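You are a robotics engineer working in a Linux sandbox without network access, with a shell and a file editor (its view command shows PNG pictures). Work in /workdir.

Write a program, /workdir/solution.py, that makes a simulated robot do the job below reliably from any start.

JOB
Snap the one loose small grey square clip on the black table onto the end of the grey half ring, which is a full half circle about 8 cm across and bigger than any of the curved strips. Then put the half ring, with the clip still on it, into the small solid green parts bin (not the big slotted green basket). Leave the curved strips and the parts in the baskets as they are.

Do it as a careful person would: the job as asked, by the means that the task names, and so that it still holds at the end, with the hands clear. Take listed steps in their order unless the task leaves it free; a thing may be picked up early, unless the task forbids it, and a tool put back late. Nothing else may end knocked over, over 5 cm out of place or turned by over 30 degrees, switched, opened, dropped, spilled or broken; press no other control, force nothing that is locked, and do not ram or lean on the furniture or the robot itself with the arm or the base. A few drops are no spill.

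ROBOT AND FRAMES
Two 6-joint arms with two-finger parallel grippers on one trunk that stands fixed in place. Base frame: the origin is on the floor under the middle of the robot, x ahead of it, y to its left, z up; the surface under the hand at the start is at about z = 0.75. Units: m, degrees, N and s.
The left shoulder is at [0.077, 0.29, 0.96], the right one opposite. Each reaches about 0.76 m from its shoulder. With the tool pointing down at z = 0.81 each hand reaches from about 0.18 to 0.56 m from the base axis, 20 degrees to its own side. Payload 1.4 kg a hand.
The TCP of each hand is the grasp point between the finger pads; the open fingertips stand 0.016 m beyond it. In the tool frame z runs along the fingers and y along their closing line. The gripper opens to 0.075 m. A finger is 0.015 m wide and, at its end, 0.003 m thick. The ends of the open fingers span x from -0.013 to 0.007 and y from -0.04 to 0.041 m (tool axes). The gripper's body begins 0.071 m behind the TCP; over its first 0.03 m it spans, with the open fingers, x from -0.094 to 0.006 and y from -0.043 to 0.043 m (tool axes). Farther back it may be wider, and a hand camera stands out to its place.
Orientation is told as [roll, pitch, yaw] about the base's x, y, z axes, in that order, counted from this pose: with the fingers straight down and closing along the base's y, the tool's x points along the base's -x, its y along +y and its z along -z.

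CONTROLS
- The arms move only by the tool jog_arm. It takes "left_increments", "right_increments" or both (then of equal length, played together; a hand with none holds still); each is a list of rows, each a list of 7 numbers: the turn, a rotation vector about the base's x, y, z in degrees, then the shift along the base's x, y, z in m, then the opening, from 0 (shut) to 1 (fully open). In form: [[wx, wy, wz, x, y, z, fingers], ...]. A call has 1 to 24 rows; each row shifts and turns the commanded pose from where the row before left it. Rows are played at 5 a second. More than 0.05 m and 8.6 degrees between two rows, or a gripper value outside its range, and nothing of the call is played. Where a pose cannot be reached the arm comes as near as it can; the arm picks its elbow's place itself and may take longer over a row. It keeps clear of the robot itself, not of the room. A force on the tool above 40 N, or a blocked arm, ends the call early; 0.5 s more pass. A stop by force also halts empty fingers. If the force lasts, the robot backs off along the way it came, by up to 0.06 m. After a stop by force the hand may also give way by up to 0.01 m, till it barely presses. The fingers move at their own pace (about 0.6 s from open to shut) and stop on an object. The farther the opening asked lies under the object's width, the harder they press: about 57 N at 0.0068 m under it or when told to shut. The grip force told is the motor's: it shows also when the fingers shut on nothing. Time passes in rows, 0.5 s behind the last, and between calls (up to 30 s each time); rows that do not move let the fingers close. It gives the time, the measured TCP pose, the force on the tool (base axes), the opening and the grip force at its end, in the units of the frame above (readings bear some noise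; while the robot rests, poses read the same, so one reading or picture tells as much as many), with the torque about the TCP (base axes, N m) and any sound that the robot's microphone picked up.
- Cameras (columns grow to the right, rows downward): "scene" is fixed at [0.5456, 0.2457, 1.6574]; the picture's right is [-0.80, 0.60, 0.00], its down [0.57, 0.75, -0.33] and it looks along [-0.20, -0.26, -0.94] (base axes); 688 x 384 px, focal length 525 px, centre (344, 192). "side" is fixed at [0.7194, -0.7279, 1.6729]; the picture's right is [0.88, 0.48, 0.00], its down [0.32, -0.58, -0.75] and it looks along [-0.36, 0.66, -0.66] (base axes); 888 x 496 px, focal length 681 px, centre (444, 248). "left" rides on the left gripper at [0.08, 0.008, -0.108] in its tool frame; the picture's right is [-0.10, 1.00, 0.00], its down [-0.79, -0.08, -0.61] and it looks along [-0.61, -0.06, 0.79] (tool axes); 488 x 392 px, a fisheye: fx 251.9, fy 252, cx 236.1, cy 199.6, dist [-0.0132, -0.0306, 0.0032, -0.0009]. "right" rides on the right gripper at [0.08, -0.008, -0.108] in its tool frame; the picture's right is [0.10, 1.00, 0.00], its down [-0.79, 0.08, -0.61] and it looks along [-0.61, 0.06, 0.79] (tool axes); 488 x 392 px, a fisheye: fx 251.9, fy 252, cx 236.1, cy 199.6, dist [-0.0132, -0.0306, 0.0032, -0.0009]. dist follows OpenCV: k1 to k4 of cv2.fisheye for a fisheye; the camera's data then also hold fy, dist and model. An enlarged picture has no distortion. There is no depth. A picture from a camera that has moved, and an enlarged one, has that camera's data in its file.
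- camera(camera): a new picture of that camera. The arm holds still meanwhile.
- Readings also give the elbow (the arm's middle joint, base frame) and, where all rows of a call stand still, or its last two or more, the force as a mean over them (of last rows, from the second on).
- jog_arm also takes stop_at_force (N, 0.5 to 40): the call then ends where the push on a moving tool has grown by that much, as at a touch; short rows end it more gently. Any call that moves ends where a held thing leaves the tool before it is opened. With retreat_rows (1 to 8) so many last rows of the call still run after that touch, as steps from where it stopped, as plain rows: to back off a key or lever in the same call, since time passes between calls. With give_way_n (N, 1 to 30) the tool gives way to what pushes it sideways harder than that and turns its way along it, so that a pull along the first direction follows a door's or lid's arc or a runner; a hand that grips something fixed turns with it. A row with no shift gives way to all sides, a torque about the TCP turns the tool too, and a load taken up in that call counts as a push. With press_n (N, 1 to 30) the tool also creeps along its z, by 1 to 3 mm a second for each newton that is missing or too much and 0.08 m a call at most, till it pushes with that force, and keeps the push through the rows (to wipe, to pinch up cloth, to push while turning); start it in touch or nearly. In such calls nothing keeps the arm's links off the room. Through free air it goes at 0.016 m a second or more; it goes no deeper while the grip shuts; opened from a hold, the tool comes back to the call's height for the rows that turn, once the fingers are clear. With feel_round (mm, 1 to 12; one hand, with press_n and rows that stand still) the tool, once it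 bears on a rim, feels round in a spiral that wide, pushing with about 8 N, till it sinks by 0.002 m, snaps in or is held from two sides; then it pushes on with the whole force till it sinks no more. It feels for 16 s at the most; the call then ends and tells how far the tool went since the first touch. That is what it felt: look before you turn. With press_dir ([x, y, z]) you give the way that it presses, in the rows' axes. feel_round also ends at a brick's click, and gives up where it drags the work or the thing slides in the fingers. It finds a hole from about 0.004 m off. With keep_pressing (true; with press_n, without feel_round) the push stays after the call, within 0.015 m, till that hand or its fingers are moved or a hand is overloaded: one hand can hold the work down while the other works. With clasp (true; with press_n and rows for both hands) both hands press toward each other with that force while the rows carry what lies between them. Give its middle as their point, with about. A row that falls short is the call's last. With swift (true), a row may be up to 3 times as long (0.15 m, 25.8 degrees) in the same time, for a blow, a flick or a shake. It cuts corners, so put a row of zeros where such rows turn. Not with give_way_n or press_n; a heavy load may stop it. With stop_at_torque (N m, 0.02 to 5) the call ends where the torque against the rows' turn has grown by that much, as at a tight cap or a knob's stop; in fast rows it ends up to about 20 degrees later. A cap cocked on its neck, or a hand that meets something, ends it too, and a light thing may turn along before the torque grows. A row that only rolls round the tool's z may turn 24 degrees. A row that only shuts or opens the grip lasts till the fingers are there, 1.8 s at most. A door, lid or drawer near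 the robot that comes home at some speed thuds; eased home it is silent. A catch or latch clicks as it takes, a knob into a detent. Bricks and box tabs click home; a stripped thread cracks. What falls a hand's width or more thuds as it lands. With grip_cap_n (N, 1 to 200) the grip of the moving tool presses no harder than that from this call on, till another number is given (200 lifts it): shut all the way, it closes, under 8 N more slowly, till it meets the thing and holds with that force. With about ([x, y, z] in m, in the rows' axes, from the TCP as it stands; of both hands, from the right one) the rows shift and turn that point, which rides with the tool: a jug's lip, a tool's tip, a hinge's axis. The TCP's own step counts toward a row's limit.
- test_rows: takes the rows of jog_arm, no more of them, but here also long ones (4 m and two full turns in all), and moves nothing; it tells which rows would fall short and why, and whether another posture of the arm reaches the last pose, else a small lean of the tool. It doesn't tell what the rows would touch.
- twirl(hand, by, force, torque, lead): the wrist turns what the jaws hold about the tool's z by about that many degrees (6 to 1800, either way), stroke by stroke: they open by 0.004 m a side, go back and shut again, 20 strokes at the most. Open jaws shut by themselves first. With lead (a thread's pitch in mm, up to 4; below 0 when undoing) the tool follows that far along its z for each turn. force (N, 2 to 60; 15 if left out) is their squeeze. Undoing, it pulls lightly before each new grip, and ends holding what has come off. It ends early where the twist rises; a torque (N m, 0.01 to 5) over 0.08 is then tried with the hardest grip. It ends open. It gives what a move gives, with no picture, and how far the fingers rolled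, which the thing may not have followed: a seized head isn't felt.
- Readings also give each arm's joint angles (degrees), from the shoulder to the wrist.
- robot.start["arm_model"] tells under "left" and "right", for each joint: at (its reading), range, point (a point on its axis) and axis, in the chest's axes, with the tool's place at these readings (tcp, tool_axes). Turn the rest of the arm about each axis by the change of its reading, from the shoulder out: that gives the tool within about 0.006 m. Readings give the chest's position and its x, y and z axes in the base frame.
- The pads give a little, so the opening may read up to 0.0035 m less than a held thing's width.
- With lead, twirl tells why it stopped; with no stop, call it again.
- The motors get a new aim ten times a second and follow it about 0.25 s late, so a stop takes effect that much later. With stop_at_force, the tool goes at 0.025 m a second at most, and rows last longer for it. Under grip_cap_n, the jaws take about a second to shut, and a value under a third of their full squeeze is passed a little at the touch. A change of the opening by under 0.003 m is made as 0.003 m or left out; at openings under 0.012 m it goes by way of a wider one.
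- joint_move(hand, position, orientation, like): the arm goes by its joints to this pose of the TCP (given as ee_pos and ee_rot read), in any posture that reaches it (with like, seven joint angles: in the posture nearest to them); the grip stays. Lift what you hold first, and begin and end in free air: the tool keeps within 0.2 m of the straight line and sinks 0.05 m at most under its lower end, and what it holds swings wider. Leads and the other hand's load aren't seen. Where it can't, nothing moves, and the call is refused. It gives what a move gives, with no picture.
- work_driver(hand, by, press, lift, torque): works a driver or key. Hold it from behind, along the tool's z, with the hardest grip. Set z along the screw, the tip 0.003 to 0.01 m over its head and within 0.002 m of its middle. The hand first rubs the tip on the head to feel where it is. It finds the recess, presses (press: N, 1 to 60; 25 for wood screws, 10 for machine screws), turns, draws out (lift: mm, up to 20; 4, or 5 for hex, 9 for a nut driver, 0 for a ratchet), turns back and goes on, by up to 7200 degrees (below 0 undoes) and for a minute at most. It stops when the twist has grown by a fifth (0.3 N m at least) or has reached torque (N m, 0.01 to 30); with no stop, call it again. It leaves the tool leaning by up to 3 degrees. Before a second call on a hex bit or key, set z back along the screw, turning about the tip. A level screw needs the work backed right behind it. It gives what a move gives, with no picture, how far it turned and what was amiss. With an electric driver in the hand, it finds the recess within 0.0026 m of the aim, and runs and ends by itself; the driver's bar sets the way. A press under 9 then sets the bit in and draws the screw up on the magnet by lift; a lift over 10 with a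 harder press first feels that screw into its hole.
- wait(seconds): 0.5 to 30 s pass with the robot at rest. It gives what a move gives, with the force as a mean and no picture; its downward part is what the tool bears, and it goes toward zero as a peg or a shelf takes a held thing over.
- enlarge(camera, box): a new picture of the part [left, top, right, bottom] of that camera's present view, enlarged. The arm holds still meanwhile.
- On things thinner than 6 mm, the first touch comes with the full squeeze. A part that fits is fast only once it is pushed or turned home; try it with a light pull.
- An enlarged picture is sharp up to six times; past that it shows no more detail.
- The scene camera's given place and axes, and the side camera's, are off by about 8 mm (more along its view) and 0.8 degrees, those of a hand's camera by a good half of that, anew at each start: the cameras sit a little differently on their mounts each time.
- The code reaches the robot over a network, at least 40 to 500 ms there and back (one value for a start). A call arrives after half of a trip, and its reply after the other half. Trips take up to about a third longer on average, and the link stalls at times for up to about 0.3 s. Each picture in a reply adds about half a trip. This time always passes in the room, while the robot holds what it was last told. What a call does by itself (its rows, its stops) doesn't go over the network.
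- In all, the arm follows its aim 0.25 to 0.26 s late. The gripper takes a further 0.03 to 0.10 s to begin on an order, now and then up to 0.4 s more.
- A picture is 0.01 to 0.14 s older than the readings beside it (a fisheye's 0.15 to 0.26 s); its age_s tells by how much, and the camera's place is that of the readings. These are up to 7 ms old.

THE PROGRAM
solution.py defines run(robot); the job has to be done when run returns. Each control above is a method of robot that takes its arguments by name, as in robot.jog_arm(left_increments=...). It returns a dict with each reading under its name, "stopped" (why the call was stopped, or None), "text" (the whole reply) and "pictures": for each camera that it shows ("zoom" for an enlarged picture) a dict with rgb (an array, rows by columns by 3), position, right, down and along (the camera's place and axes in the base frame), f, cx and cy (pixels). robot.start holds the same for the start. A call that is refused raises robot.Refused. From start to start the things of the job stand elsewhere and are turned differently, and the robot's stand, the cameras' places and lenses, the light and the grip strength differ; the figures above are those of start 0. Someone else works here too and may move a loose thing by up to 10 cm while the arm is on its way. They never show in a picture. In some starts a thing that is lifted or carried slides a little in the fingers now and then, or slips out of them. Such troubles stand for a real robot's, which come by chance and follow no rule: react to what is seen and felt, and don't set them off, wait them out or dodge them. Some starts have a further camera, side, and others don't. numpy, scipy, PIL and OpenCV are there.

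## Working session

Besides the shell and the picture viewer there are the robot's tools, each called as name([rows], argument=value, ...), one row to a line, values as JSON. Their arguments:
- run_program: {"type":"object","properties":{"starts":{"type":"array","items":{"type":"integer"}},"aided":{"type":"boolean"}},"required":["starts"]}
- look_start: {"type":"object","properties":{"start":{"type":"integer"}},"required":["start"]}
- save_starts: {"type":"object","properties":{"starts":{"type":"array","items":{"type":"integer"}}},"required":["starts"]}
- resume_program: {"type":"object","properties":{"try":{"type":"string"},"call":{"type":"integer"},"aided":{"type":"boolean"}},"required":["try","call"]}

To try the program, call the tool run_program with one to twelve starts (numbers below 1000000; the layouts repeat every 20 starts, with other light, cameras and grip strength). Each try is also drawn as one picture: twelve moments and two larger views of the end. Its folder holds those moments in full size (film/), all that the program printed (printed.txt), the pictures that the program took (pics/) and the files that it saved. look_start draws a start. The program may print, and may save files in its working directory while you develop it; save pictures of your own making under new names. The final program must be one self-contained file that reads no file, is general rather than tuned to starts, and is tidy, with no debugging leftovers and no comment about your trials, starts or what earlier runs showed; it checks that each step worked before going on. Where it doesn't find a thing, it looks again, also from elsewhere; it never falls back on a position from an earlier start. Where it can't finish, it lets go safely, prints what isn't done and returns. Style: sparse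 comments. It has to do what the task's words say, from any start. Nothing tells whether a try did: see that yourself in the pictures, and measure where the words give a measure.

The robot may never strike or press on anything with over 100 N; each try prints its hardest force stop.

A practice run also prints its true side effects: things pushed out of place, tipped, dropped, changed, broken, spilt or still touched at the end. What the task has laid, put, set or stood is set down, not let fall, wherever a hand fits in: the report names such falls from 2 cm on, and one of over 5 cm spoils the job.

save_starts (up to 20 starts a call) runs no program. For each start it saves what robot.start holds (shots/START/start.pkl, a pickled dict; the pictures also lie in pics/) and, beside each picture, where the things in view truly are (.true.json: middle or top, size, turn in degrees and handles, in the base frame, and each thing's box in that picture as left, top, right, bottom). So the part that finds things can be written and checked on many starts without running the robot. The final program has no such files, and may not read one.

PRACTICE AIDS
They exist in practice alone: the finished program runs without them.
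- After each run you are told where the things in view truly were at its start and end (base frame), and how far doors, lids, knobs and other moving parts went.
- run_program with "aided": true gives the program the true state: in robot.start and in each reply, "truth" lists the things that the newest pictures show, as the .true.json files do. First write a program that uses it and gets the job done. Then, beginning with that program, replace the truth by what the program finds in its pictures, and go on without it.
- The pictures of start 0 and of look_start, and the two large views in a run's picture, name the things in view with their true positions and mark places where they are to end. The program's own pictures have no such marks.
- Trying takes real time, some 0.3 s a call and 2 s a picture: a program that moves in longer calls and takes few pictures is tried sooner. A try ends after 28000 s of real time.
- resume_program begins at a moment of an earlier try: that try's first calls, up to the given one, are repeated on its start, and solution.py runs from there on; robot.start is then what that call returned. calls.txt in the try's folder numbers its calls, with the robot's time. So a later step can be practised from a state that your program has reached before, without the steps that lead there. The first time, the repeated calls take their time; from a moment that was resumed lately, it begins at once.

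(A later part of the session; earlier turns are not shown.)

```bash
cd /workdir; cat dev/p1_geom.py; cat dev/dbg.py
```

```text
"""Snap the grey clip onto the half ring and lay the two in the small green bin."""
import contextlib
import itertools
import re

import cv2
import numpy as np
from scipy.spatial.transform import Rotation

MM = 1e-3
TABLE = 0.75
EX, EY, EZ = np.eye(3)
DOWN = np.diag([-1.0, 1.0, -1.0])
RNG = np.random.default_rng(0)


class Trouble(Exception):
    """A step did not work out."""


class Lost(Trouble):
    """Only beginning anew can help."""


# ---------------------------------------------------------------- geometry

def rot(w):
    return cv2.Rodrigues(np.asarray(w, float))[0]


def turn(axis, degrees):
    return rot(np.asarray(axis) * np.radians(degrees))


def rotvec(R):
    return Rotation.from_matrix(R).as_rotvec()


def frame(R=np.eye(3), p=(0, 0, 0)):
    T = np.eye(4)
    T[:3, :3], T[:3, 3] = R, p
    return T


def shift(p):
    return frame(p=p)


def inv(T):
    return frame(T[:3, :3].T, -T[:3, :3].T @ T[:3, 3])


def apply(T, P):
    return np.asarray(P) @ T[:3, :3].T + T[:3, 3]


def step(d):
    return frame(rot(d[3:]), d[:3])


def gap(A, B):
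    """Shift and turn from frame A to frame B, in A's axes."""
    D = inv(A) @ B
    return np.r_[D[:3, 3], rotvec(D[:3, :3])]


def difference(A, B):
    """Shift and turn from frame A to frame B, in the axes that both are given in."""
    return np.r_[(B - A)[:3, 3], rotvec(B[:3, :3] @ A[:3, :3].T)]


def axes(*columns):
    u, _, v = np.linalg.svd(np.stack(columns, 1).astype(float))
    return u @ v


def mirrored(T, side):
    M = np.diag([1, side, 1, 1])
    return M @ T @ M


def norm(v):
    return float(np.linalg.norm(v))


# ---------------------------------------------------------------- shapes

class Shape:
    """Points P on a thing's edges, their directions D, and boxes that fill the thing."""

    def __init__(self, boxes, P=None, D=None):
        self.boxes, self.P, self.D = boxes, P, D
        self.into = np.array([inv(T) for T, _ in boxes]).reshape(-1, 4, 4)
        self.half = np.array([h for _, h in boxes]).reshape(-1, 1, 3)

    def local(self, P):
        return P @ self.into[:, :3, :3].transpose(0, 2, 1) + self.into[:, None, :3, 3]

    def contains(self, P):
        return (np.abs(self.local(P)) < self.half).all(2).any(0)

    def crossings(self, A, B):
        """Where the lines from A to B enter each box's three slabs, and where they leave the box."""
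        a = self.local(A)
        d = self.local(B) - a
        d[np.abs(d) < 1e-12] = 1e-12
        t1, t2 = (1e-5 - self.half - a) / d, (self.half - 1e-5 - a) / d
        return np.minimum(t1, t2), np.maximum(t1, t2).min(2)

    def hides(self, P, eye):
        enter, leave = self.crossings(P, eye[None])
        return ((enter.max(2) < leave) & (leave > 1e-4)).any(0)

    def faces(self, P, eye):
        """The kind of face that the eye sees toward each point: by its axis, near or far; -1 for none."""
        enter, leave = self.crossings(eye[None], P)
        depth = np.where(enter.max(2) < leave, enter.max(2), 9)
        rays = np.arange(len(P))
        depth, axis = depth.min(0), enter.argmax(2)[depth.argmin(0), rays]
        far = (eye + (P - eye) * depth[:, None])[rays, axis] * eye[axis] < 0
        return np.where(depth < 9, 2 * axis + far, -1)


def box(*spans):
    b = np.array(spans) * MM
    return shift(b.mean(1)), np.abs(b[:, 1] - b[:, 0]) / 2


def along(a, b, n):
    a, b = np.asarray(a, float), np.asarray(b, float)
    t = (np.arange(n)[:, None] + 0.5) / n
    return a + t * (b - a), np.tile((b - a) / norm(b - a), (n, 1))


def stacked(lines):
    return np.vstack([p for p, _ in lines]), np.vstack([d for _, d in lines])


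def clip_shape():
    """x points out of the mouth, z toward the slatted plate; the other face is open at the mouth."""
    wide, plate, deep = (-4.6, 4.6), (0.93, 1.67), (-1.67, 1.67)
    boxes = [box((-2.24, 2.8), wide, (-1.67, -0.93)), box((-6.18, -5.4), wide, deep),
             box((-6.18, 6.18), (-1.23, 1.23), plate)]
    for s in (1, -1):
        boxes += [box((-6.95, 6.95), (s * 5.77, s * 7.15), (-2.22, 2.22)),
                  box((-6.35, 6.35), (s * 3.81, s * 4.6), deep),
                  box((-6.18, 6.18), (s * 2.13, s * 4.6), plate),
                  box((s * 4.89, s * 6.18), wide, plate)]
        boxes += [box((e * 5.39, e * 6.65), (s * 4.6, s * 7.15), deep) for e in (1, -1)]
    lines = []
    for (T, h), k, u, v in itertools.product(boxes, range(3), (1, -1), (1, -1)):
        ends = [T[:3, 3] + np.roll([e, u, v], k) * h for e in (-1, 1)]
        lines.append(along(*ends, max(1, int(2 * h[k] / 4e-4))))
    P, D = stacked(lines)
    shape = Shape(boxes)
    filled = sum(shape.contains(P + 3e-5 * (u * np.roll(D, 1, 1) + v * np.roll(D, 2, 1))).astype(int)
                 for u in (1, -1) for v in (1, -1))
    _, first = np.unique(np.round(np.c_[P, D] / 2e-4), axis=0, return_index=True)
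    keep = first[filled[first] % 2 == 1]
    shape.P, shape.D = P[keep], D[keep]
    return shape


STRAIGHT, RADIUS, HALF_WIDTH, HALF_THICK = 12.7 * MM, 33.3 * MM, 3.5 * MM, 0.71 * MM
LENGTH = STRAIGHT + np.pi * RADIUS


def ring_line(s):
    """Place, tangent and outward normal at s from the tip; x runs along the straight end, the arc bends to -z."""
    a = np.maximum(np.asarray(s) - STRAIGHT, 0) / RADIUS
    place = np.stack([np.minimum(s, STRAIGHT) + RADIUS * np.sin(a), 0 * a, RADIUS * (np.cos(a) - 1)], -1)
    return place, np.stack([np.cos(a), 0 * a, -np.sin(a)], -1), np.stack([np.sin(a), 0 * a, np.cos(a)], -1)


def ring_shape():
    knots = ring_line(np.r_[0, np.linspace(STRAIGHT, LENGTH, 21)])[0]
    boxes = []
    for a, b in zip(knots, knots[1:]):
        d = (b - a) / norm(b - a)
        boxes.append((frame(axes(d, EY, np.cross(d, EY)), (a + b) / 2),
                      np.array([norm(b - a) / 2, HALF_WIDTH, HALF_THICK - 1.2e-4])))
    C, D, N = ring_line(np.r_[np.linspace(4e-4, 0.025, 45), np.linspace(0.026, LENGTH - 5e-4, 80)])
    lines = [(C + u * HALF_WIDTH * EY + v * HALF_THICK * N, D) for u in (1, -1) for v in (1, -1)]
    for end, u in itertools.product((0.0, LENGTH), (1, -1)):
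        c, _, n = ring_line(end)
        w, t = HALF_WIDTH * EY, HALF_THICK * n
        lines += [along(c + u * t - 0.9 * w, c + u * t + 0.9 * w, 14), along(c + u * w - 0.7 * t, c + u * w + 0.7 * t, 4)]
    return Shape(boxes, *stacked(lines))


def bin_shape():
    """The origin is under the middle, y runs along the bin, and its lowered end is at -y."""
    boxes = [box((-53, 53), (80, 82), (0, 73)), box((-52, 52), (-82, -80), (0, 37)),
             box((-45, 45), (72, 81), (52, 62)), box((-50, 50), (-80, 80), (-1, 0))]
    edges = [((-47, 83, 75), (47, 83, 75)), ((-43, -83, 39), (43, -83, 39))]
    for s in (1, -1):
        boxes.append(box((s * 49, s * 50), (-81, 81), (0, 72)))
        edges += [((s * 53, -77, 75), (s * 53, 77, 75)), ((s * 43, -83, 39), (s * 43, -83, 75)),
                  ((s * 48, -73, 2), (s * 48, 73, 2)), ((-42, s * 79, 2), (42, s * 79, 2))]
    return Shape(boxes, *stacked([along(a, b, 36) for a, b in np.array(edges) * MM]))


def finger_shape(opening):
    """The fingers' outline as their own hand's camera sees it, in the tool frame."""
    outline = [((6.5, 0, 15), (6.22, 0.05, 3), 16), ((6.5, 0.1, 15), (6.5, 1, 15), 4),
               ((6.5, 1.2, 15.8), (6.5, 2.2, 15.85), 4), ((5.93, 3.47, 13.5), (6.18, 7.71, -11), 30),
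               ((6.18, 7.71, -11), (6.67, 11.39, -21), 16)]
    return Shape([], *stacked([along(*((np.array([a, b]) * MM + EY * opening / 2) * [1, s, 1]), n)
                               for a, b, n in outline for s in (1, -1)]))


def hand_points(opening):
    """Points on the fingers, the gripper's body and its camera, in the tool frame."""
    levels = [(16, -8, 3), (0, -14, 7), (-11, -22, 9), (-30, -37, 17), (-52, -55, 26), (-71, -94, 43)]
    P = [(x, s * (y + (z > -70) * opening / 2 / MM), z)
         for z, back, y in levels for x in (back, back / 2, 7) for s in (1, 0, -1)]
    return np.array(P + [(105, 25, -90), (105, -25, -90)]) * MM


def behind_fingers(P, eye, opening):
    """Which points a hand's fingers cover from the eye, all in that hand's tool frame."""
    d = eye - P
    d /= np.linalg.norm(d, axis=1, keepdims=True)
    P = P + d * np.maximum(-(P * d).sum(1, keepdims=True) - 0.02, 0)
    x, y, z = np.moveaxis(P[:, None] + d[:, None] * np.geomspace(4e-4, 0.07, 26)[:, None], 2, 0)
    y = np.abs(y) - opening / 2
    thick = np.interp(-z, [-0.016, 0.011, 0.06], [0.0036, 0.0083, 0.028])
    return ((z < 0.0158) & (x < 0.0075) & (x > -0.0075 - 0.7 * (0.016 - z)) & (y > -2e-4) & (y < thick)).any(1)


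CLIP, RING, BIN = clip_shape(), ring_shape(), bin_shape()
SEATED = shift([5.2 * MM, 0, 0])
JOINED = Shape(RING.boxes + [(SEATED @ T, half) for T, half in CLIP.boxes],
               np.vstack([RING.P, apply(SEATED, CLIP.P[::3])]), np.vstack([RING.D, CLIP.D[::3]]))


import pickle, time, os, sys
from PIL import Image
np.set_printoptions(precision=2, suppress=True, linewidth=200)
DBG = {'n': 0, 'calls': 0, 'clock': 0, 'save': True}
def dbg(*a):
    print('[%d %.0f]' % (DBG['calls'], DBG['clock']), *[round(float(x), 3) if isinstance(x, (float, np.floating)) else x for x in a], file=open('log.txt', 'a') if DBG['save'] else sys.stdout)
def dbg_call(name, arguments, reply):
    DBG['calls'] += 1; DBG['clock'] = reply.get('clock', DBG['clock'])
    if reply.get('stopped'): dbg('STOPPED', name, reply['stopped'])
    known = ('left_', 'right_', 'chest', 'clock', 'left joints', 'right joints')
    if name not in ('enlarge', 'camera'):
        for line in reply['text'].split('\n'):
            if line and not line.startswith(known) and not line.startswith('picture'): dbg('TEXT', line[:300])
def dbg_draw(view, items, scale=2):
    im = cv2.resize(view.rgb, None, fx=scale, fy=scale, interpolation=cv2.INTER_CUBIC)
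    for (shape, T, which), col in zip(items, [(255, 0, 0), (0, 255, 0), (0, 100, 255)]):
        for u, v in view.outline(shape, T, which)[2]:
            cv2.circle(im, (int((u*scale-.5)*16), int((v*scale-.5)*16)), 14, col, -1, cv2.LINE_AA, 4)
    return im
def dbg_save(im, tag):
    DBG['n'] += 1; DBG['last'] = im
    if DBG['save']: Image.fromarray(im).save('f%03d_c%03d_%s.jpg' % (DBG['n'], DBG['calls'], tag), quality=88)
def dbg_fit(view, shape, best, covered, scores):
    tag = 'clip' if shape is CLIP else 'ring' if shape in (RING, JOINED) else 'other'
    im = dbg_draw(view, [(shape, best[1], view.seen(shape, best[1], covered))])
    cv2.putText(im, str([float(s) for s in scores]), (5, 50), 0, 0.8, (255, 255, 0), 2)
    dbg_save(im, tag)
def dbg_pose(T):
    return '%s mm %s deg' % (T[:3, 3]/MM, np.degrees(rotvec(T[:3, :3])))
def dbg_gap(A, B):
    d = gap(A, B); return '%s mm %s deg' % (d[:3]/MM, np.degrees(d[3:]))


def dbg_pair(pair, views, scores, A, X, B):
    s = pair.sightings(views, A, X, B)
    ims = [dbg_draw(views[k], [x[1:] for x in s[2*k:2*k+2]]) for k in (0, 1)]
    uv = views[1].pixels(apply(inv(views[1].T) @ B @ inv(X), np.zeros(3))) * 2
    u, v = np.clip(uv.astype(int), 160, 976 - 160)
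    raw = cv2.resize(views[1].rgb, None, fx=2, fy=2, interpolation=cv2.INTER_CUBIC)
    side = np.vstack([cv2.resize(i[v-160:v+160, u-160:u+160], (488, 488)) for i in (ims[1], raw)])
    dbg_save(np.hstack([ims[0], side]), 'pair')
    slid = [norm(gap(a.holds, T)[3:]) for a, T in ((pair.clip_arm, A), (pair.ring_arm, B))]
    dbg('pair', scores, 'X', dbg_pose(X), 'SLID %s' % np.degrees(slid) if max(slid) > 0.04 else '')
def dbg_state(job, pair=None):
    if not DBG['save']: return
    d = dict(arms={k: dict(mount=a.mount, sureness=a.sureness, holds=a.holds, grip=a.grip, part=a.part and a.part.name) for k, a in job.arms.items()},
             things={n: {k: (v.side if k == 'seeker' and v else v) for k, v in vars(getattr(job, n)).items() if k != 'cell'} for n in ('clip', 'ring', 'bin')},
             job={k: v for k, v in vars(job).items() if isinstance(v, (bool, int, float, np.ndarray))}, fix=pair.fix if pair else None, snapped=job.cell.snapped)
    pickle.dump(d, open('state%d.pkl' % DBG['calls'], 'wb'))
    if not os.path.exists('lenses.pkl'): pickle.dump(job.cell.lenses, open('lenses.pkl', 'wb'))
def dbg_load(robot, path):
    DBG['calls'] = int(path.split('state')[1][:-4])
    s = pickle.load(open('/workdir/runs/' + path, 'rb'))
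    robot.start['pictures'] = pickle.load(open('/workdir/runs/' + os.path.dirname(path) + '/lenses.pkl', 'rb'))
    job = Job(robot); vars(job).update(s['job']); job.cell.snapped = s.get('snapped', s.get('snaps', 0) > 0)
    for n, v in s['things'].items(): v.pop('clipped', 0); vars(getattr(job, n)).update(v); getattr(job, n).seeker = job.arms.get(v.get('seeker'))
    for k, v in s['arms'].items():
        vars(job.arms[k]).update(v); job.arms[k].part = v['part'] and getattr(job, v['part'])
    pair = None
    if s['fix'] is not None:
        pair = Pair(job.ring.arm, job.clip.arm); pair.fix = s['fix']
    return job, pair
def dbg_dump(pair, views):
    if DBG['save']: pickle.dump(dict(views=[(dict(rgb=v.rgb, f=v.f, cx=v.centre[0], cy=v.centre[1]), v.T) for v in views], A=pair.clip_arm.holds, B=pair.ring_arm.holds, X=pair.tip,
        oa=pair.clip_arm.opening, ob=pair.ring_arm.opening, read=pair.read()), open('views%03d.pkl' % DBG['calls'], 'wb'))
class FakeArm:
    snaps = 0
    def __init__(s, holds, opening): s.holds, s.opening, s.cell = holds, opening, s
    def covers(s, P, eye): return behind_fingers(P, eye, s.opening)
def dbg_replay(path):
    d = pickle.load(open(path, 'rb'))
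    pair = Pair(FakeArm(d['B'], d['ob']), FakeArm(d['A'], d['oa']))
    pair.read = lambda: d['read']; pair.fix = d['A'] @ d['X'] @ inv(d['B']) @ inv(d['read'])
    pair.views = lambda *a: [View(*v) for v in d['views']]
    return pair
def dbg_cloud(arm):
    H = hand_points(arm.opening); n = 9
    L = H[:54].reshape(6, 9, 3)
    P = [a + (b - a) * t for a, b in zip(L, L[1:]) for t in np.linspace(0, 1, 4)]
    P += [L[-1] - EZ * z for z in (0.015, 0.03, 0.05)]
    P += [np.array([(x, y, z) for x in (0.03, 0.06, 0.1) for y in (-0.022, 0, 0.022) for z in (-0.09, -0.11, -0.13)])]
    if arm.part: P.append(apply(arm.holds, arm.part.shape.P[::12]))
    return np.vstack(P)
def dbg_clearance(cell, rows):
    from scipy.spatial import cKDTree
    T = {a: a.pose for a in cell.arms.values()}; C = {a: dbg_cloud(a) for a in T}; out = []; low = []; near = []
    binw = getattr(DBG.get('job'), 'bin', None)
    for k in range(max(map(len, rows.values()))):
        for a, m in rows.items(): T[a] = frame(rot(m[k][3:]) @ T[a][:3, :3], T[a][:3, 3] + m[k][:3])
        a, b = [apply(T[x], C[x]) for x in T]
        out.append(cKDTree(a).query(b)[0].min())
        P = np.vstack([apply(T[x], C[x]) for x in rows]); low.append(P[:, 2].min() - TABLE)
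        near.append(binw.distance(P).min() if binw is not None and binw.where is not None else 1)
    move = max(np.abs(np.sum(m, 0)[:3]).max() for m in rows.values())
    if move > 0.045 or DBG.get('all'):
        if min(out) < 0.04 or min(near) < 0.02 or DBG.get('all'):
            dbg('CLEAR', [a.name for a in rows], len(out), 'hands %.0f@%d (%.0f..%.0f)' % (min(out) / MM, np.argmin(out), out[0] / MM, out[-1] / MM), 'table %.0f bin %.0f' % (min(low) / MM, min(near) / MM), [a.pose[:3, 3] for a in rows], [T[a][:3, 3] for a in rows])
```

```bash
cd /workdir; cat dev/p2_fit.py
```

```text
# ---------------------------------------------------------------- fitting shapes to pictures

class View:
    """An undistorted picture and the camera's frame in whatever frame the fit is made."""

    def __init__(self, picture, T=None):
        self.rgb, self.f = picture['rgb'], picture['f']
        self.centre = np.array([picture['cx'], picture['cy']])
        self.T = camera_frame(picture) if T is None else T
        self.smooth = cv2.GaussianBlur(self.rgb.astype(np.float32), (0, 0), 0.8)
        self.maps = {}

    def pixels(self, P):
        return self.centre + self.f * P[..., :2] / P[..., 2:]

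    def outline(self, shape, T, which):
        """Camera coordinates, pixels and edge normals of those of the points that lie in the picture."""
        T = inv(self.T) @ T
        P = apply(T, shape.P[which])
        uv = self.pixels(P)
        d = self.pixels(P + 1e-4 * shape.D[which] @ T[:3, :3].T) - uv
        size = np.linalg.norm(d, axis=1)
        ok = (size > 2.5e-5 * self.f / P[:, 2]) & (uv > 3).all(1) & (uv < np.array(self.rgb.shape[1::-1]) - 4).all(1)
        return which[ok], P[ok], uv[ok], d[ok, ::-1] * [-1, 1] / size[ok, None]

    def seen(self, shape, T, covered=None):
        eye = self.T[:3, 3]
        which = np.flatnonzero(~shape.hides(shape.P, apply(inv(T), eye)))
        return which if covered is None else which[~covered(apply(T, shape.P[which]), eye)]

    def edges(self, uv, n, reach):
        """Offset along n to the likeliest edge within reach, and how clear that edge is."""
        if not len(uv):
            return np.zeros(0), np.zeros(0)
        k = np.arange(-reach - 1.5, reach + 1.6, 0.5)
        profile = 0
        for aside in (-1.2, 0, 1.2):
            q = (uv[:, None] + k[:, None] * n[:, None] + aside * n[:, None, ::-1] * [1, -1] - 0.5).astype(np.float32)
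            profile = profile + cv2.remap(self.smooth, q, None, cv2.INTER_CUBIC, borderMode=cv2.BORDER_REPLICATE) / 3
        g = np.linalg.norm(profile[:, 2:] - profile[:, :-2], axis=2)
        k, a, b, c = k[2:-2], g[:, :-2], g[:, 1:-1], g[:, 2:]
        merit = np.where((b >= a) & (b > c), b / (b + 8), 0) * np.exp(-(k / reach) ** 2)
        best = np.arange(len(uv)), merit.argmax(1)
        a, b, c = a[best], b[best], c[best]
        offset = k[best[1]] + 0.5 * np.clip(0.5 * (a - c) / np.minimum(a - 2 * b + c, -1e-6), -0.5, 0.5)
        return offset, np.where(merit[best] > 0, b ** 2 / (b ** 2 + 25), 0)

    def edge_maps(self, cell):
        """Edge strength in twelve directions, pooled over cells of that many pixels."""
        if cell not in self.maps:
            gx, gy = (cv2.Sobel(self.smooth, cv2.CV_32F, dx, 1 - dx) / 8 for dx in (1, 0))
            xx, xy, yy = (gx * gx).sum(2), (gx * gy).sum(2), (gy * gy).sum(2)
            whole, maps = xx + yy, []
            for a in np.arange(12) * np.pi / 12:
                c, s = np.float32(np.cos(a)), np.float32(np.sin(a))
                part = (c * c * xx + 2 * c * s * xy + s * s * yy) / (whole + 1e-3)
                strength = cv2.dilate(whole / (whole + 25) * part ** 4, np.ones((cell, cell)))
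                maps.append(cv2.GaussianBlur(strength[cell // 2::cell, cell // 2::cell], (0, 0), 0.5))
            self.maps[cell] = np.array(maps)
        return self.maps[cell]

    def slide(self, shape, T, which, reach, cell):
        """Slide a pose across the view, up to reach metres, to where its outline matches best."""
        _, P, uv, n = self.outline(shape, T, which)
        if len(P) < 8:
            return 0.0, T
        depth = P[:, 2].mean()
        r = int(reach * self.f / depth / cell) + 1
        maps = self.edge_maps(cell)
        bins = np.round(np.arctan2(n[:, 1], n[:, 0]) / np.pi * 12).astype(int) % 12
        total = np.zeros((2 * r + 1, 2 * r + 1), np.float32)
        for b, (u, v) in zip(bins, (uv // cell).astype(int)):
            u0, v0 = max(u - r, 0), max(v - r, 0)
            part = maps[b, v0:v + r + 1, u0:u + r + 1]
            total[v0 - v + r:v0 - v + r + part.shape[0], u0 - u + r:u0 - u + r + part.shape[1]] += part
        v, u = np.unravel_index(total.argmax(), total.shape)
        move = np.array([u - r, v - r, 0]) * cell * depth / self.f
        return total.max() / len(which), shift(self.T[:3, :3] @ move) @ T

    def measure(self, shape, T, which, reach):
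        """Edge offsets, their weights, and the points and gradients (in the fit's frame) they belong to."""
        _, P, uv, n = self.outline(shape, T, which)
        g = self.f / P[:, 2:] * np.c_[n, -(n * P[:, :2]).sum(1) / P[:, 2]]
        return (*self.edges(uv, n, reach), apply(self.T, P), g @ self.T[:3, :3].T)


def camera_frame(picture):
    return frame(axes(picture['right'], picture['down'], picture['along']), picture['position'])


def jacobian(T, P, g):
    g = g @ T[:3, :3]
    return np.c_[g, np.cross(apply(inv(T), P), g)]


def solve(J, offset, weight, reach, damping):
    d = np.zeros(J.shape[1])
    for _ in range(4):
        w = weight / (1 + ((offset - J @ d) / (0.25 * reach)) ** 2)
        d = np.linalg.solve(J.T @ (J * w[:, None]) + np.diag(damping), J.T @ (w * offset))
    return d, weight * np.exp(-(offset - J @ d) ** 2)


FREE = [2e5] * 3 + [2e2] * 3


def refine(view, shape, T, which, reaches):
    for reach in reaches:
        offset, weight, P, g = view.measure(shape, T, which, reach)
        d, good = solve(jacobian(T, P, g), offset, weight, reach, FREE)
        T = T @ step(d)
    return good.sum() / max(len(good), 0.6 * len(which), 0.3 * len(shape.P)), T


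def top(found, n):
    return sorted(found, key=lambda item: -item[0])[:n]


def best(found):
    return top(found, 1)[0]


def locate(view, shape, guesses, reach, degrees, depth, covered=None, tries=60):
    """Best pose near the guesses, and the share of its outline that the picture confirms."""
    def jitter(T, scale):
        middle = apply(T, shape.P.mean(0))
        ray = middle - view.T[:3, 3]
        d = np.r_[ray / norm(ray) * RNG.uniform(-depth, depth), np.radians(RNG.uniform(-1, 1, 3) * degrees)]
        return shift(middle) @ step(d * scale) @ shift(-middle) @ T

    near = 8 * norm(guesses[0][:3, 3] - view.T[:3, 3]) / view.f
    results, final = [], []
    for guess in guesses:
        which = view.seen(shape, guess, covered)
        few = RNG.permutation(which)[:140]
        found = [view.slide(shape, jitter(guess, k > 0), few, reach, 4) for k in range(tries)]
        found = [view.slide(shape, jitter(T, 0.4 * (k > 0)), few, near, 2)
                 for _, T in top(found, 5) for k in range(max(1, tries // 6))]
        results.append(best([refine(view, shape, T, which, (5, 4, 3, 2)) for _, T in top(found, 6)]))
    for _, T in top(results, 4):
        which = view.seen(shape, T, covered)
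        score, T = refine(view, shape, T, which, (3, 2, 2))
        for _ in range(min(8, tries // 4)):
            start = view.slide(shape, jitter(T, 0.3), RNG.permutation(which)[:140], near, 2)[1]
            score, T = best([(score, T), refine(view, shape, start, which, (6, 4, 3, 2, 2))])
        final.append(refine(view, shape, T, view.seen(shape, T, covered), (2, 2)))
    dbg_fit(view, shape, best(final), covered, [round(s, 2) for s, _ in final])  # dbg
    return best(final)


def shortlist(view, shape, guesses, reach, covered):
    few = RNG.permutation(view.seen(shape, guesses[0], covered))[:200]
    return [T for _, T in top([view.slide(shape, T, few, reach, 2) for T in guesses], 5)]


def contrast(view, middle, one, other):
    """How much better (up to 1) one shape and pose than another explains the shades where the two differ."""
    u, v = np.mgrid[-1:1:90j, -1:1:90j] * 0.0115
    P = apply(inv(view.T), middle) + np.stack([u, v, 0 * u], -1)
    shades = cv2.remap(view.smooth, (view.pixels(P) - 0.5).astype(np.float32), None, cv2.INTER_LINEAR).reshape(-1, 3)
    P = apply(view.T, P.reshape(-1, 3))
    kinds = [shape.faces(apply(inv(T), P), apply(inv(T), view.T[:3, 3])) for shape, T in (one, other)]
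    differ, errors = kinds[0] != kinds[1], []
    for kind in kinds:
        typical = np.array([np.median(shades[kind == k], 0) if k in kind else np.zeros(3) for k in range(-1, 6)])
        errors.append(np.linalg.norm(shades - typical[kind + 1], axis=1)[differ].sum())
    return (errors[1] - errors[0]) / (sum(errors) + 2000)


# ---------------------------------------------------------------- spotting things on the table

def from_above(view, image, middle, height, cell, n):
    """A picture as seen from straight above on a level plane: rows run along y, columns along x."""
    x, y = np.meshgrid(*[(np.arange(2 * n + 1) - n) * cell + m for m in middle])
    P = apply(inv(view.T), np.stack([x, y, np.full_like(x, TABLE + height)], -1))
    uv = np.where(P[..., 2:] > 0.01, view.pixels(P) - 0.5, -9).astype(np.float32)
    return cv2.remap(image, uv, None, cv2.INTER_LINEAR)


def peaks(layers, cell, count, apart):
    """Best places (from the maps' middle) and headings of a pattern: layers of a map, points and a weight."""
    n = len(layers[0][0]) // 2
    r = int(max(np.linalg.norm(P, axis=1).max() for _, P, _ in layers) / cell) + 2
    scores = []
    for heading in range(0, 360, 10):
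        total = 0
        for image, P, weight in layers:
            kernel = np.zeros((2 * r + 1, 2 * r + 1), np.float32)
            u, v = np.round(P @ turn(EZ, heading)[:2, :2].T / cell).astype(int).T + r
            np.add.at(kernel, (v, u), weight / len(P))
            total = total + cv2.filter2D(image, -1, kernel, borderType=cv2.BORDER_CONSTANT)
        scores.append(total)
    headings, scores = np.argmax(scores, 0) * 10, np.max(scores, 0)
    found = []
    for _ in range(count):
        v, u = np.unravel_index(scores.argmax(), scores.shape)
        found.append((scores[v, u], np.array([u - n, v - n]) * cell, headings[v, u]))
        cv2.circle(scores, (int(u), int(v)), int(apart / cell), -9, -1)
    return found


def paleness(view, middle, n, size):
    """Top view, a cell to the millimetre, of what is under size cells wide and paler or greyer than its ground."""
    low, high = view.smooth.min(2), view.smooth.max(2)
    whole = np.dstack([low, high - low, np.ones_like(low)])
    low, colour, inside = np.moveaxis(from_above(view, whole, middle, 0.004, MM, n), 2, 0)
    disc = cv2.getStructuringElement(cv2.MORPH_ELLIPSE, (size, size))
    paler = cv2.morphologyEx(np.where(inside > 0.99, low, 255), cv2.MORPH_TOPHAT, disc)
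    greyer = cv2.morphologyEx(colour, cv2.MORPH_BLACKHAT, disc) * (low > 90) * (colour < 45)
    return (np.clip(np.maximum(paler, greyer) / 70, 0, 1) * (inside > 0.99)).astype(np.float32)


def rectangle(x, y, hole=(0, 0)):
    P = np.mgrid[-x:x + 0.1:2, -y:y + 0.1:2].reshape(2, -1).T
    return P[(np.abs(P) >= hole).any(1)] * MM


def spot_clip(view, middle, n):
    pale = paleness(view, middle, n, 25)
    found = peaks([(pale, rectangle(6, 6), 1), (pale, rectangle(18, 18, (12, 12)), -2.5)], MM, 3, 0.02)
    return [(score, [frame(turn(EZ, heading), [*(middle + xy), TABLE + 0.0022])]) for score, xy, heading in found]


def spot_ring(view, middle, n):
    pale = paleness(view, middle, n, 13)
    arc = np.linspace(-1.7, 1.7, 40)
    arc = np.c_[np.cos(arc), np.sin(arc)]
    layers = [(cv2.dilate(pale, np.ones((5, 5))), arc * RADIUS, 1),
              (pale, np.vstack([arc * (RADIUS + 0.011), arc * (RADIUS - 0.011)]), -1.5)]
    lying = frame(turn(EZ, -10) @ turn(EX, -90)) @ shift([-STRAIGHT, 0, RADIUS])
    return [(score, [frame(turn(EZ, heading), [*(middle + xy), TABLE + HALF_WIDTH]) @ mirrored(lying, s)
                     for s in (1, -1)]) for score, xy, heading in peaks(layers, MM, 2, 0.03)]


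def colours(view):
    """Masks of the bin's dull green, the basket's vivid green and the counter's dark blue."""
    r, g, b = np.moveaxis(view.smooth, 2, 0)
    vivid = (g > 2.2 * r + 25) & (g > 1.8 * b + 10)
    masks = (g > 1.06 * r + 3) & (g > 1.15 * b + 3) & ~vivid, vivid, (b > 1.3 * r + 3) & (b > 1.18 * g + 2) & (g < 130)
    return np.array(masks, np.float32)


def spot_bin(view, middle, n):
    floor, rim = (from_above(view, colours(view)[0], middle, height, 3 * MM, n // 3) for height in (0.002, 0.075))
    layers = [(floor, rectangle(46, 76), 0.5), (rim, rectangle(52, 80), 0.7), (rim, rectangle(66, 96, (56, 86)), -0.5)]
    return [(score, [frame(turn(EZ, heading), [*(middle + xy), TABLE])])
            for score, xy, heading in peaks(layers, 3 * MM, 2, 0.08)]


def bin_filled(view, T, covered):
    """The share of green within the bin's rim, less that just beyond it."""
    green, eye, shares = colours(view)[0], view.T[:3, 3], []
    within, beyond = rectangle(50, 80)[::7], rectangle(62, 92, (61, 91))
    for xy, low, inner in ((within, within[:, 1] < -0.048, True),
                           (beyond, (beyond[:, 1] < -0.09) & (np.abs(beyond[:, 0]) < 0.037), False)):
        P = np.c_[xy, np.where(low, 0.04, 0.075) + (-0.003 if inner else 0.004)]
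        P = apply(T, P[(BIN.faces(P, apply(inv(T), eye)) >= 0) == inner])
        u, v = view.pixels(apply(inv(view.T), P[~covered(P, eye)])).astype(int).T
        ok = (u >= 0) & (v >= 0) & (u < green.shape[1]) & (v < green.shape[0])
        shares.append(green[v[ok], u[ok]].sum() / max(ok.sum(), 1))
    return shares[0] - shares[1]


def spot_posts(view, middle):
    """Upright posts (x, y, top) that stand in for the tall things beside the work: the basket and the counter."""
    posts = []
    for mask, height in zip(colours(view)[1:], (0.115, 0.065)):
        seen = from_above(view, cv2.medianBlur(mask, 5), middle, 0, 0.005, 36) > 0.5
        v, u = np.nonzero(cv2.morphologyEx(np.uint8(seen), cv2.MORPH_OPEN, np.ones((2, 2))))
        posts.append(np.c_[middle + (np.c_[u, v] - 36) * 0.005, np.full(len(u), TABLE + height)])
    return np.vstack(posts)
```

```bash
cd /workdir; cat dev/p3_arm.py; cat dev/p4_pair.py
```

```text
# ---------------------------------------------------------------- the arms

JOINTS = [0, 1, 3, 4, 5, 6]
STIFFNESS = np.array([80, 80, 80, 10, 10, 10.0])
WIDEST = 0.075
FINGERTIP = 0.016
CLEAR = TABLE + 0.1


class Cell:
    """The robot's calls, its latest readings, and whether the clip was last heard to snap on or to pop off."""

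    def __init__(self, robot):
        self.robot, self.now = robot, dict(robot.start)
        self.lenses = dict(robot.start['pictures'])
        self.snapped = False
        self.call('wait', seconds=0.5)
        self.arms = {side: Arm(self, side) for side in (1, -1)}

    def call(self, name, **arguments):
        try:
            reply = getattr(self.robot, name)(**arguments)
        except self.robot.Refused as refusal:
            raise Trouble(f'{name} was refused: {refusal}')
        self.now.update(reply)
        for sound in re.findall(r'snap|pop', ' '.join(re.findall(r'heard.*', reply['text']))):
            self.snapped = sound == 'snap'
        dbg_call(name, arguments, reply)  # dbg
        return reply

    def play(self, rows):
        """Play rows of (shift, turn in radians; base axes) for one arm or both. Tells why they stopped."""
        dbg_clearance(self, rows)  # dbg
        stopped = None
        for i in range(0, max(map(len, rows.values())), 24):
            stopped = self.call('jog_arm', **{
                f'{arm.name}_increments': [[*map(float, np.degrees(m[3:])), *map(float, m[:3]), float(arm.grip)]
                                           for m in moves[i:i + 24]] for arm, moves in rows.items()})['stopped']
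            if stopped:
                break
        for arm in self.arms.values():
            # The pads give, so a thin part may still be there when the fingers read shut.
            if arm.part and arm.opening < arm.part.widths[0] and not arm.part.inspect():
                name = arm.part.name
                arm.part_with()
                raise Trouble(f'the {name} slipped out of the fingers')
        return stopped

    def zoom(self, camera, P, margin=0.0):
        """An enlarged picture that shows the points P, given in that camera's frame."""
        lens = self.lenses[camera]
        r = np.maximum(np.linalg.norm(P[:, :2], axis=1), 1e-9)
        angle = np.arctan2(r, P[:, 2])
        bent = angle * np.polyval(np.r_[lens['dist'][::-1], 1], np.minimum(angle, 1.3) ** 2)
        uv = P[:, :2] * (bent / r)[:, None] * lens['f'] + [lens['cx'], lens['cy']]
        size = np.array(lens['rgb'].shape[1::-1])
        uv = np.clip(uv, 0, size)
        half = np.ptp(uv, axis=0).max() / 2 + margin * lens['f'] / norm(P.mean(0))
        half = min(max(half, size.max() / 12), size.min() / 2)
        middle = np.clip((uv.min(0) + uv.max(0)) / 2, half, size - half)
        corners = np.r_[np.floor(middle - half + 1e-6), np.floor(middle + half)]
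        return self.call('enlarge', camera=camera, box=[int(c) for c in corners])['pictures']['zoom']


class Arm:
    """One arm; side is 1 for the left. If it holds a part, holds is that part's pose in the tool frame."""

    def __init__(self, cell, side):
        self.cell, self.side, self.name = cell, side, 'left' if side > 0 else 'right'
        model, chest = cell.robot.start['arm_model'][self.name], np.array(cell.now['chest position'])
        self.rest, self.limits = np.radians(model['at'])[JOINTS], np.radians(model['range'])[JOINTS]
        self.points, self.axes = np.array(model['point'])[JOINTS] + chest, np.array(model['axis'])[JOINTS]
        self.home = frame(axes(*model['tool_axes']), model['tcp'] + chest)
        self.mount = inv(self.pose) @ camera_frame(cell.lenses[self.name])
        self.grip = min(1.0, self.opening / WIDEST)
        self.part, self.holds, self.sureness = None, None, 0.5

    def read(self, name):
        return self.cell.now[f'{self.name}_{name}']

    @property
    def pose(self):
        return frame(Rotation.from_euler('xyz', self.read('ee_rot'), degrees=True).as_matrix() @ DOWN,
                     self.read('ee_pos'))

    @property
    def opening(self):
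        return self.read('opening')

    @property
    def joints(self):
        return np.radians(self.read('joint angles'))[JOINTS]

    def forward(self, q):
        T, points, directions = np.eye(4), [], []
        for point, axis, angle in zip(self.points, self.axes, q - self.rest):
            points.append(apply(T, point))
            directions.append(T[:3, :3] @ axis)
            R = rot(axis * angle)
            T = T @ frame(R, point - R @ point)
        T = T @ self.home
        return T, np.c_[np.cross(directions, T[:3, 3] - points), directions].T

    def inverse(self, T):
        """Joint angles for a tool pose and their least distance from a limit, in degrees (below 0: out of reach)."""
        weights = np.array([1, 1, 1, 0.2, 0.2, 0.2])
        for roll in (0, -100, 100):
            q = np.radians([25, 25, 100, 40, 90, roll])
            for _ in range(30):
                here, J = self.forward(q)
                e = np.r_[T[:3, 3] - here[:3, 3], rotvec(T[:3, :3] @ here[:3, :3].T)] * weights
                J = J * weights[:, None]
                d = np.linalg.solve(J.T @ J + 1e-5 * np.eye(6), J.T @ e)
                q = q + d * min(1, 0.4 / max(np.abs(d).max(), 1e-9))
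                if norm(e) < 1e-4:
                    q = (q + np.pi) % (2 * np.pi) - np.pi
                    margin = np.degrees(min((q - self.limits[:, 0]).min(), (self.limits[:, 1] - q).min()))
                    if margin > -65:
                        return q, margin
                    break
        return q, -180.0

    def margin(self, T, *heights):
        least = 180
        for height in heights or (0,):
            least = min(least, self.inverse(shift(EZ * height) @ T)[1]) if least > 0 else least
        return least

    def extent(self, T):
        """Points of the hand and of what it holds, were the tool at that pose."""
        held = [apply(self.holds, self.part.shape.P[::8])] if self.part else []
        return apply(T, np.vstack([hand_points(self.opening), *held]))

    def raised(self, T, level):
        """The pose, raised as far as it must be to keep all of the hand and its part above a level."""
        return shift(EZ * max(level - self.extent(T)[:, 2].min(), 0)) @ T

    def outward(self, p, degrees):
        """The turn that makes fingers at p point away from the shoulder by that much."""
        across = np.cross(p - self.points[0], EZ)
        return turn(across / norm(across), degrees)

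    def leaned(self, T):
        """The pose, leaning as far as it must to be within reach."""
        poses = [frame(self.outward(T[:3, 3], lean) @ T[:3, :3], T[:3, 3]) for lean in range(0, 46, 5)]
        return next((pose for pose in poses if self.margin(pose) > 6), T)

    def play(self, moves):
        stopped = self.cell.play({self: moves})
        if stopped:
            raise Trouble(f'the {self.name} arm was stopped: {stopped}')

    def jog(self, p=(0, 0, 0), w=(0, 0, 0), pace=0.02, rest=0):
        n = int(max(norm(p) / pace, np.degrees(norm(w)) / 6)) + 1
        self.play([np.r_[p, w] / n] * n + [np.zeros(6)] * rest)

    def miss(self, T):
        return difference(self.pose, T)

    def move(self, T, pace=0.02):
        """Go straight to a pose near by."""
        self.jog(*np.split(self.miss(T), 2), pace)

    def swing(self, T):
        """Go to a pose by turning all joints evenly."""
        q0, (q1, margin) = self.joints, self.inverse(T)
        if margin < -8:
            raise Trouble(f'a pose is out of the {self.name} arm\'s reach')
        q1 = np.clip(q1, *self.limits.T)
        way = [self.forward(q0 + (q1 - q0) * t)[0] for t in np.linspace(0, 1, 21)]
        steps = np.abs([difference(a, b) for a, b in zip(way, way[1:])])
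        n = int(20 * np.linalg.norm(steps / ([0.03] * 3 + [0.13] * 3), axis=1).max()) + 1
        lowest = min(self.extent(pose)[:, 2].min() for pose in (way[0], way[-1]))
        way = [self.raised(self.forward(q0 + (q1 - q0) * t)[0], lowest) for t in np.linspace(0, 1, n + 1)]
        self.play([difference(a, b) for a, b in zip(way, way[1:])])

    def rise(self):
        if self.extent(self.pose)[:, 2].min() < CLEAR - 0.01:
            self.move(self.leaned(self.raised(self.pose, CLEAR + 0.005)))

    def back_off(self):
        self.jog(-0.08 * self.pose[:3, 2], pace=0.012)

    def travel(self, T):
        """Go to a pose by way of a height that clears what stands on the table."""
        miss = self.miss(T)
        if norm(miss[:2]) > 0.04 or norm(miss[3:]) > 0.4:
            self.rise()
            self.swing(self.leaned(self.raised(T, CLEAR)))
        self.settle(T, 4 * MM, 2)

    def settle(self, T, within=1.2 * MM, times=4):
        for _ in range(times):
            miss = self.miss(T)
            if norm(miss[:3]) < within and norm(miss[3:]) < 12 * within:
                break
            self.move(T)

    def touch_down(self, height, spare):
        """Sink by about that much, and on by up to spare until what is below stops the hand."""
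        levels = [self.pose[2, 3]]
        self.jog(-EZ * height, pace=0.004)
        for _ in range(6 + int(spare / 0.0025)):
            levels.append(self.pose[2, 3])
            if levels[0] - levels[-1] > height + spare or len(levels) > 3 and levels[-3] - levels[-1] < 1.2 * MM:
                break
            self.jog(-EZ * 0.0025)
        dbg('touch', height / MM, (levels[0] - np.array(levels[1:])) / MM)  # dbg

    def set_grip(self, opening):
        self.grip = min(1.0, opening / WIDEST)
        self.jog(rest=4)

    def part_with(self):
        if self.part:
            self.part.forget(self, self.pose @ self.holds)
        self.part = self.holds = None

    def let_go(self, opening):
        self.part_with()
        self.set_grip(opening)

    def look(self, P, margin=0.0):
        """An enlarged view of points given in the tool frame; fits in it are in the tool frame too."""
        return View(self.cell.zoom(self.name, apply(inv(self.mount), P), margin), self.mount)

    def covers(self, P, eye):
        return behind_fingers(P, eye, self.opening)

    def calibrate(self):
        """Find where the camera really sits from the fingers' outline, unless that was seen well before."""
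        if self.part or self.sureness > 0.72:
            return
        opening = self.grip * WIDEST
        self.set_grip(0.03)
        fingers = finger_shape(self.opening)
        view = self.look(fingers.P, 0.008)
        ray, which = self.mount[:3, 3] / norm(self.mount[:3, 3]), np.arange(len(fingers.P))
        starts = [view.slide(fingers, frame(turn(ray, roll), ray * depth), which, 0.015, 2)[1]
                  for depth in np.linspace(-0.018, 0.018, 13) for roll in (-1.5, 0, 1.5)]
        score, T = best([refine(view, fingers, T, which, (5, 4, 3, 3, 2, 2, 2)) for T in starts])
        dbg('calibrate', self.name, score, dbg_pose(T))  # dbg
        if score > self.sureness and norm(rotvec(T[:3, :3])) < 0.05:
            self.mount, self.sureness = inv(T) @ self.mount, score
        self.set_grip(opening)

    def pressing(self, forces, point):
        """Rows that bend the soft joints just so that the hand bears these forces at a point, one by one."""
        q, J = self.joints, self.forward(self.joints)[1]
        lever = point - self.pose[:3, 3]
        way = [self.forward(q + J.T @ np.r_[force, np.cross(lever, force)] / STIFFNESS)[0] for force in forces]
        return [difference(a, b) for a, b in zip(way, way[1:])]


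# ---------------------------------------------------------------- both parts in the hands

WAIT = 9 * MM
PITCH = turn(EY, 2)
POOR = np.array([0.35, 0.55, 0.3, 0.45])


def aim(x):
    """The tip's way in: it rises from the clip's open side, between the walls, to the slatted plate."""
    return np.array([x, 0, 0.5 * (6.18 * MM - x) - 0.9 * MM])


class Pair:
    """Tracks the ring's tip in the clip's frame with both hand cameras."""

    def __init__(self, ring_arm, clip_arm):
        self.ring_arm, self.clip_arm, self.cell = ring_arm, clip_arm, ring_arm.cell
        self.fix, self.scores = np.eye(4), None

    def read(self):
        return inv(self.clip_arm.pose) @ self.ring_arm.pose

    @property
    def tip(self):
        return inv(self.clip_arm.holds) @ self.fix @ self.read() @ self.ring_arm.holds

    @property
    def clip_axes(self):
        return (self.clip_arm.pose @ self.clip_arm.holds)[:3, :3]

    def hand_for(self, tip):
        """The ring hand's pose that brings the tip there."""
        return self.clip_arm.pose @ inv(self.fix) @ self.clip_arm.holds @ tip @ inv(self.ring_arm.holds)

    def views(self, margin):
        A, B, X = self.clip_arm.holds, self.ring_arm.holds, self.tip
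        strip = ring_line(np.linspace(0, LENGTH, 8))[0]
        views = (self.clip_arm.look(np.vstack([apply(A, CLIP.P), apply(A @ X, strip)]), margin),
                 self.ring_arm.look(np.vstack([apply(B, RING.P), apply(B @ inv(X), CLIP.P)]), margin))
        dbg_dump(self, views)  # dbg
        return views

    def cover(self, clip, ring, other):
        """What covers a part in a view where clip and ring have these poses."""
        parts = [(self.clip_arm.covers, clip @ inv(self.clip_arm.holds)),
                 (self.ring_arm.covers, ring @ inv(self.ring_arm.holds)),
                 (other.hides, clip if other is CLIP else ring)]
        return lambda P, eye: np.any([f(apply(inv(T), P), apply(inv(T), eye)) for f, T in parts], 0)

    def sightings(self, views, A, X, B):
        return [(view, shape, T, view.seen(shape, T, self.cover(clip, ring, other)))
                for view, clip, ring in ((views[0], A, A @ X), (views[1], B @ inv(X), B))
                for shape, T, other in ((CLIP, clip, RING), (RING, ring, CLIP))]

    def refine(self, views, A, X, B, reaches):
        which = [s[3] for s in self.sightings(views, A, X, B)]
        for reach in reaches:
            found = [view.measure(shape, T, w, reach) for view, shape, T, w in
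                     zip(np.repeat(views, 2), (CLIP, RING) * 2, (A, A @ X, B @ inv(X), B), which)]
            links = [(A, None, None), (A, A @ X, None), (None, B, B), (None, None, B)]
            J = np.vstack([np.hstack([np.zeros((len(P), 6)) if T is None else jacobian(T, P, g) for T in link])
                           for link, (_, _, P, g) in zip(links, found)])
            ends = np.cumsum([len(f[0]) for f in found])
            J[ends[1]:ends[2], 6:12] *= -1
            d, good = solve(J, np.concatenate([f[0] for f in found]), np.concatenate([f[1] for f in found]),
                            reach, FREE * 3)
            A, X, B = A @ step(d[:6]), X @ step(d[6:12]), B @ step(d[12:])
        return np.array([g.sum() / max(len(g), 30) for g in np.split(good, ends[:-1])]), A, X, B

    def track(self, views, A, X, B, reach):
        found = [self.refine(views, A, X, B, (5, 4, 3, 2, 2))]
        rows, sums = 1e-3 * np.eye(3), np.zeros(3)
        for (view, shape, T, which), sign in zip(self.sightings(views, A, X, B)[1:3], (1, -1)):
            ring = A @ X if sign > 0 else B
            moved = view.slide(shape, T, which, reach, 2)[1]
            ray = apply(inv(ring), view.T[:3, 3])
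            across = np.eye(3) - np.outer(ray, ray) / (ray @ ray)
            rows, sums = rows + across, sums + sign * across @ ring[:3, :3].T @ (moved - T)[:3, 3]
        found.append(self.refine(views, A, X @ shift(np.linalg.solve(rows, sums)), B, (6, 5, 4, 3, 2, 2)))
        scores, A, X, B = self.refine(views, *max(found, key=lambda f: f[0].sum())[1:], (3, 2, 2))
        dbg_pair(self, views, scores, A, X, B)  # dbg
        return scores, A, X, B

    def follow(self):
        return self.track(self.views(0.005), self.clip_arm.holds, self.tip, self.ring_arm.holds, 0.004)

    def find(self):
        """A sighting from scratch, for when the arms' readings may be far off or a part has slid."""
        for arm in (self.clip_arm, self.ring_arm):
            arm.part.inspect()
        views = self.views(0.015)
        A, X, B = self.clip_arm.holds, self.tip, self.ring_arm.holds
        ring = locate(views[0], RING, [A @ X], 0.025, 9, 0.015, self.cover(A, A @ X, CLIP), 180)[1]
        clip = locate(views[1], CLIP, [B @ inv(X)], 0.03, 9, 0.02, self.cover(B @ inv(X), B, RING), 180)[1]
        return max((self.track(views, A, guess, B, reach) for guess, reach in
                    ((inv(A) @ ring, 0.008), (inv(clip) @ B, 0.008), (X, 0.025))), key=lambda f: f[0].sum())

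    def sight(self):
        """Bring the estimate up to date; tells if the pictures bear it out."""
        found = [] if self.scores is None else [self.follow()]
        if not found or (found[0][0] < np.maximum(0.8 * self.scores, POOR)).any():
            found.append(self.find())
        scores, A, X, B = max(found, key=lambda f: f[0].sum())
        if (scores < POOR).any():
            return False
        self.scores, self.clip_arm.holds, self.ring_arm.holds = scores, A, B
        self.fix = A @ X @ inv(B) @ inv(self.read())
        return True

    def see(self):
        if not self.sight():
            raise Trouble('the ring\'s tip and the clip cannot be made out')
        return self.tip[:3, 3]

    def line_up(self):
        """Bring the tip in front of the mouth."""
        self.ring_arm.part.inspect()
        for place in ([0.032, 0, 0.008], [0.034, 0.004, 0.012], [0.04, -0.004, 0.004]):
            self.ring_arm.settle(self.hand_for(shift(place)))
            if self.sight():
                break
        else:
            raise Trouble('the ring cannot be made out in front of the clip')
        if not (self.ring_arm.part.well_held() and self.clip_arm.part.well_held()):
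            raise Trouble('a part has slid too far in the fingers')
        for x in (0.022, 0.014):
            self.ring_arm.settle(self.hand_for(frame(PITCH, aim(x))))
            self.see()

    def stroke(self, change, w=np.zeros(3), length=0.02):
        """Draw back and come in again; long strokes repeat far better than small steps."""
        arm, C = self.ring_arm, self.clip_axes
        forth = C @ (aim(0) - aim(length))
        back = np.r_[C @ change - forth - np.cross(C @ w, arm.pose[:3, :3] @ arm.holds[:3, 3]), C @ w]
        arm.play([back / 2] * 2 + [np.zeros(6)] + [np.r_[forth / 5, 0, 0, 0]] * 5)
        return self.see()

    def enter(self):
        """Put the tip into the mouth: aim with strokes that end short of it, then make a longer one."""
        aside, unspent, waits = -0.5 * MM * self.ring_arm.side * self.clip_arm.part.face, np.zeros(3), 0
        for _ in range(45):
            error = aim(WAIT) + EY * aside - self.tip[:3, 3]
            w = rotvec(PITCH @ self.tip[:3, :3].T)
            w *= norm(w) > 0.025
            slack = (1 + waits / 4) * np.array([2.0, 0.3, 0.8]) * MM
            if unspent.any():
                self.stroke(unspent)
                unspent = np.zeros(3)
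            elif (np.abs(error) > slack).any() or norm(w) > 0.04:
                self.stroke(error * np.where(np.abs(error) > 2 * slack, 0.9, 0.6), 0.8 * w)
                waits += 1
            else:
                onward = aim(0.001) - aim(WAIT)
                x, y, z = self.stroke(onward + 0.5 * error) / MM
                dbg('attempt', x, y, z, 'error', error / MM, 'aside', aside / MM)  # dbg
                if x < 5 and abs(y) < 0.7 and -1.5 < z < 1:
                    return
                change = np.clip(-0.5 * y * MM, -0.3 * MM, 0.3 * MM)
                aside, unspent, waits = aside + change, EY * change - onward, 0
        raise Trouble('the tip does not go into the clip')

    def slide_home(self):
        """Slide the tip in along the slatted plate; where it butts against the other plate, ease off and lift it."""
        arm, push = self.ring_arm, 2 * MM
        for _ in range(12):
            x, _, z = self.tip[:3, 3]
            if x < -2 * MM or self.cell.snapped:
                return
            if x > 6.5 * MM or push > 0.025:
                break
            C, outside = self.clip_axes, x > 2 * MM
            if outside and (z < -0.3 * MM or push > 9 * MM):
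                ahead, lift = -max(push, 0), 2.5 * MM
            else:
                ahead, lift = np.clip(x + 4 * MM, 3 * MM, 6 * MM), 1.5 * MM * outside
            w = -0.7 * C @ rotvec(self.tip[:3, :3]) * (not outside)
            arm.jog(C @ [-ahead, 0, lift] - np.cross(w, arm.pose[:3, :3] @ arm.holds[:3, 3]), w, 0.003)
            push += ahead - max(x - self.see()[0], 0)
            dbg('slide', ahead / MM, lift / MM, 'push', push / MM)  # dbg
        raise Trouble('the tip sticks in the clip')

    def press(self, forces):
        """Push the parts together along the channel with these forces in turn; below 0 pulls."""
        clip, ring = self.clip_arm.pose @ self.clip_arm.holds, self.ring_arm.pose @ self.ring_arm.holds
        along_ring = (ring @ inv(self.tip))[:3, 0]
        return self.cell.play({
            self.clip_arm: self.clip_arm.pressing(np.outer(forces, clip[:3, 0]), apply(clip, self.tip[:3, 3])),
            self.ring_arm: self.ring_arm.pressing(np.outer(forces, -along_ring), ring[:3, 3])})

    def snap(self):
        """Press harder each time until the catch is heard, then try it with a light pull."""
        self.slide_home()
        for peak in (16, 22, 28, 34, 39):
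            rise_and_fall = [0, 2, 4, *np.linspace(6, peak, 6), *np.linspace(peak, 0, 7)[1:]]
            stopped = not self.cell.snapped and self.press(rise_and_fall)
            dbg('press', peak, self.cell.snapped)  # dbg
            if self.cell.snapped:
                self.press([0, -1.5, -3, -3, -3, -1.5, 0])
            if self.cell.snapped:
                return
            if stopped or self.see()[0] > MM:
                raise Trouble('the parts sprang apart')
        raise Trouble('the catch does not take')

    def part(self):
        """Draw the tip out, which first only eases the soft joints, then take the hands apart."""
        for _ in range(8):
            if not (self.ring_arm.part and self.clip_arm.part) or self.tip[0, 3] > 0.03:
                break
            self.ring_arm.jog(0.02 * self.clip_axes[:, 0], pace=0.005)
        self.ring_arm.back_off()
        self.clip_arm.back_off()
```

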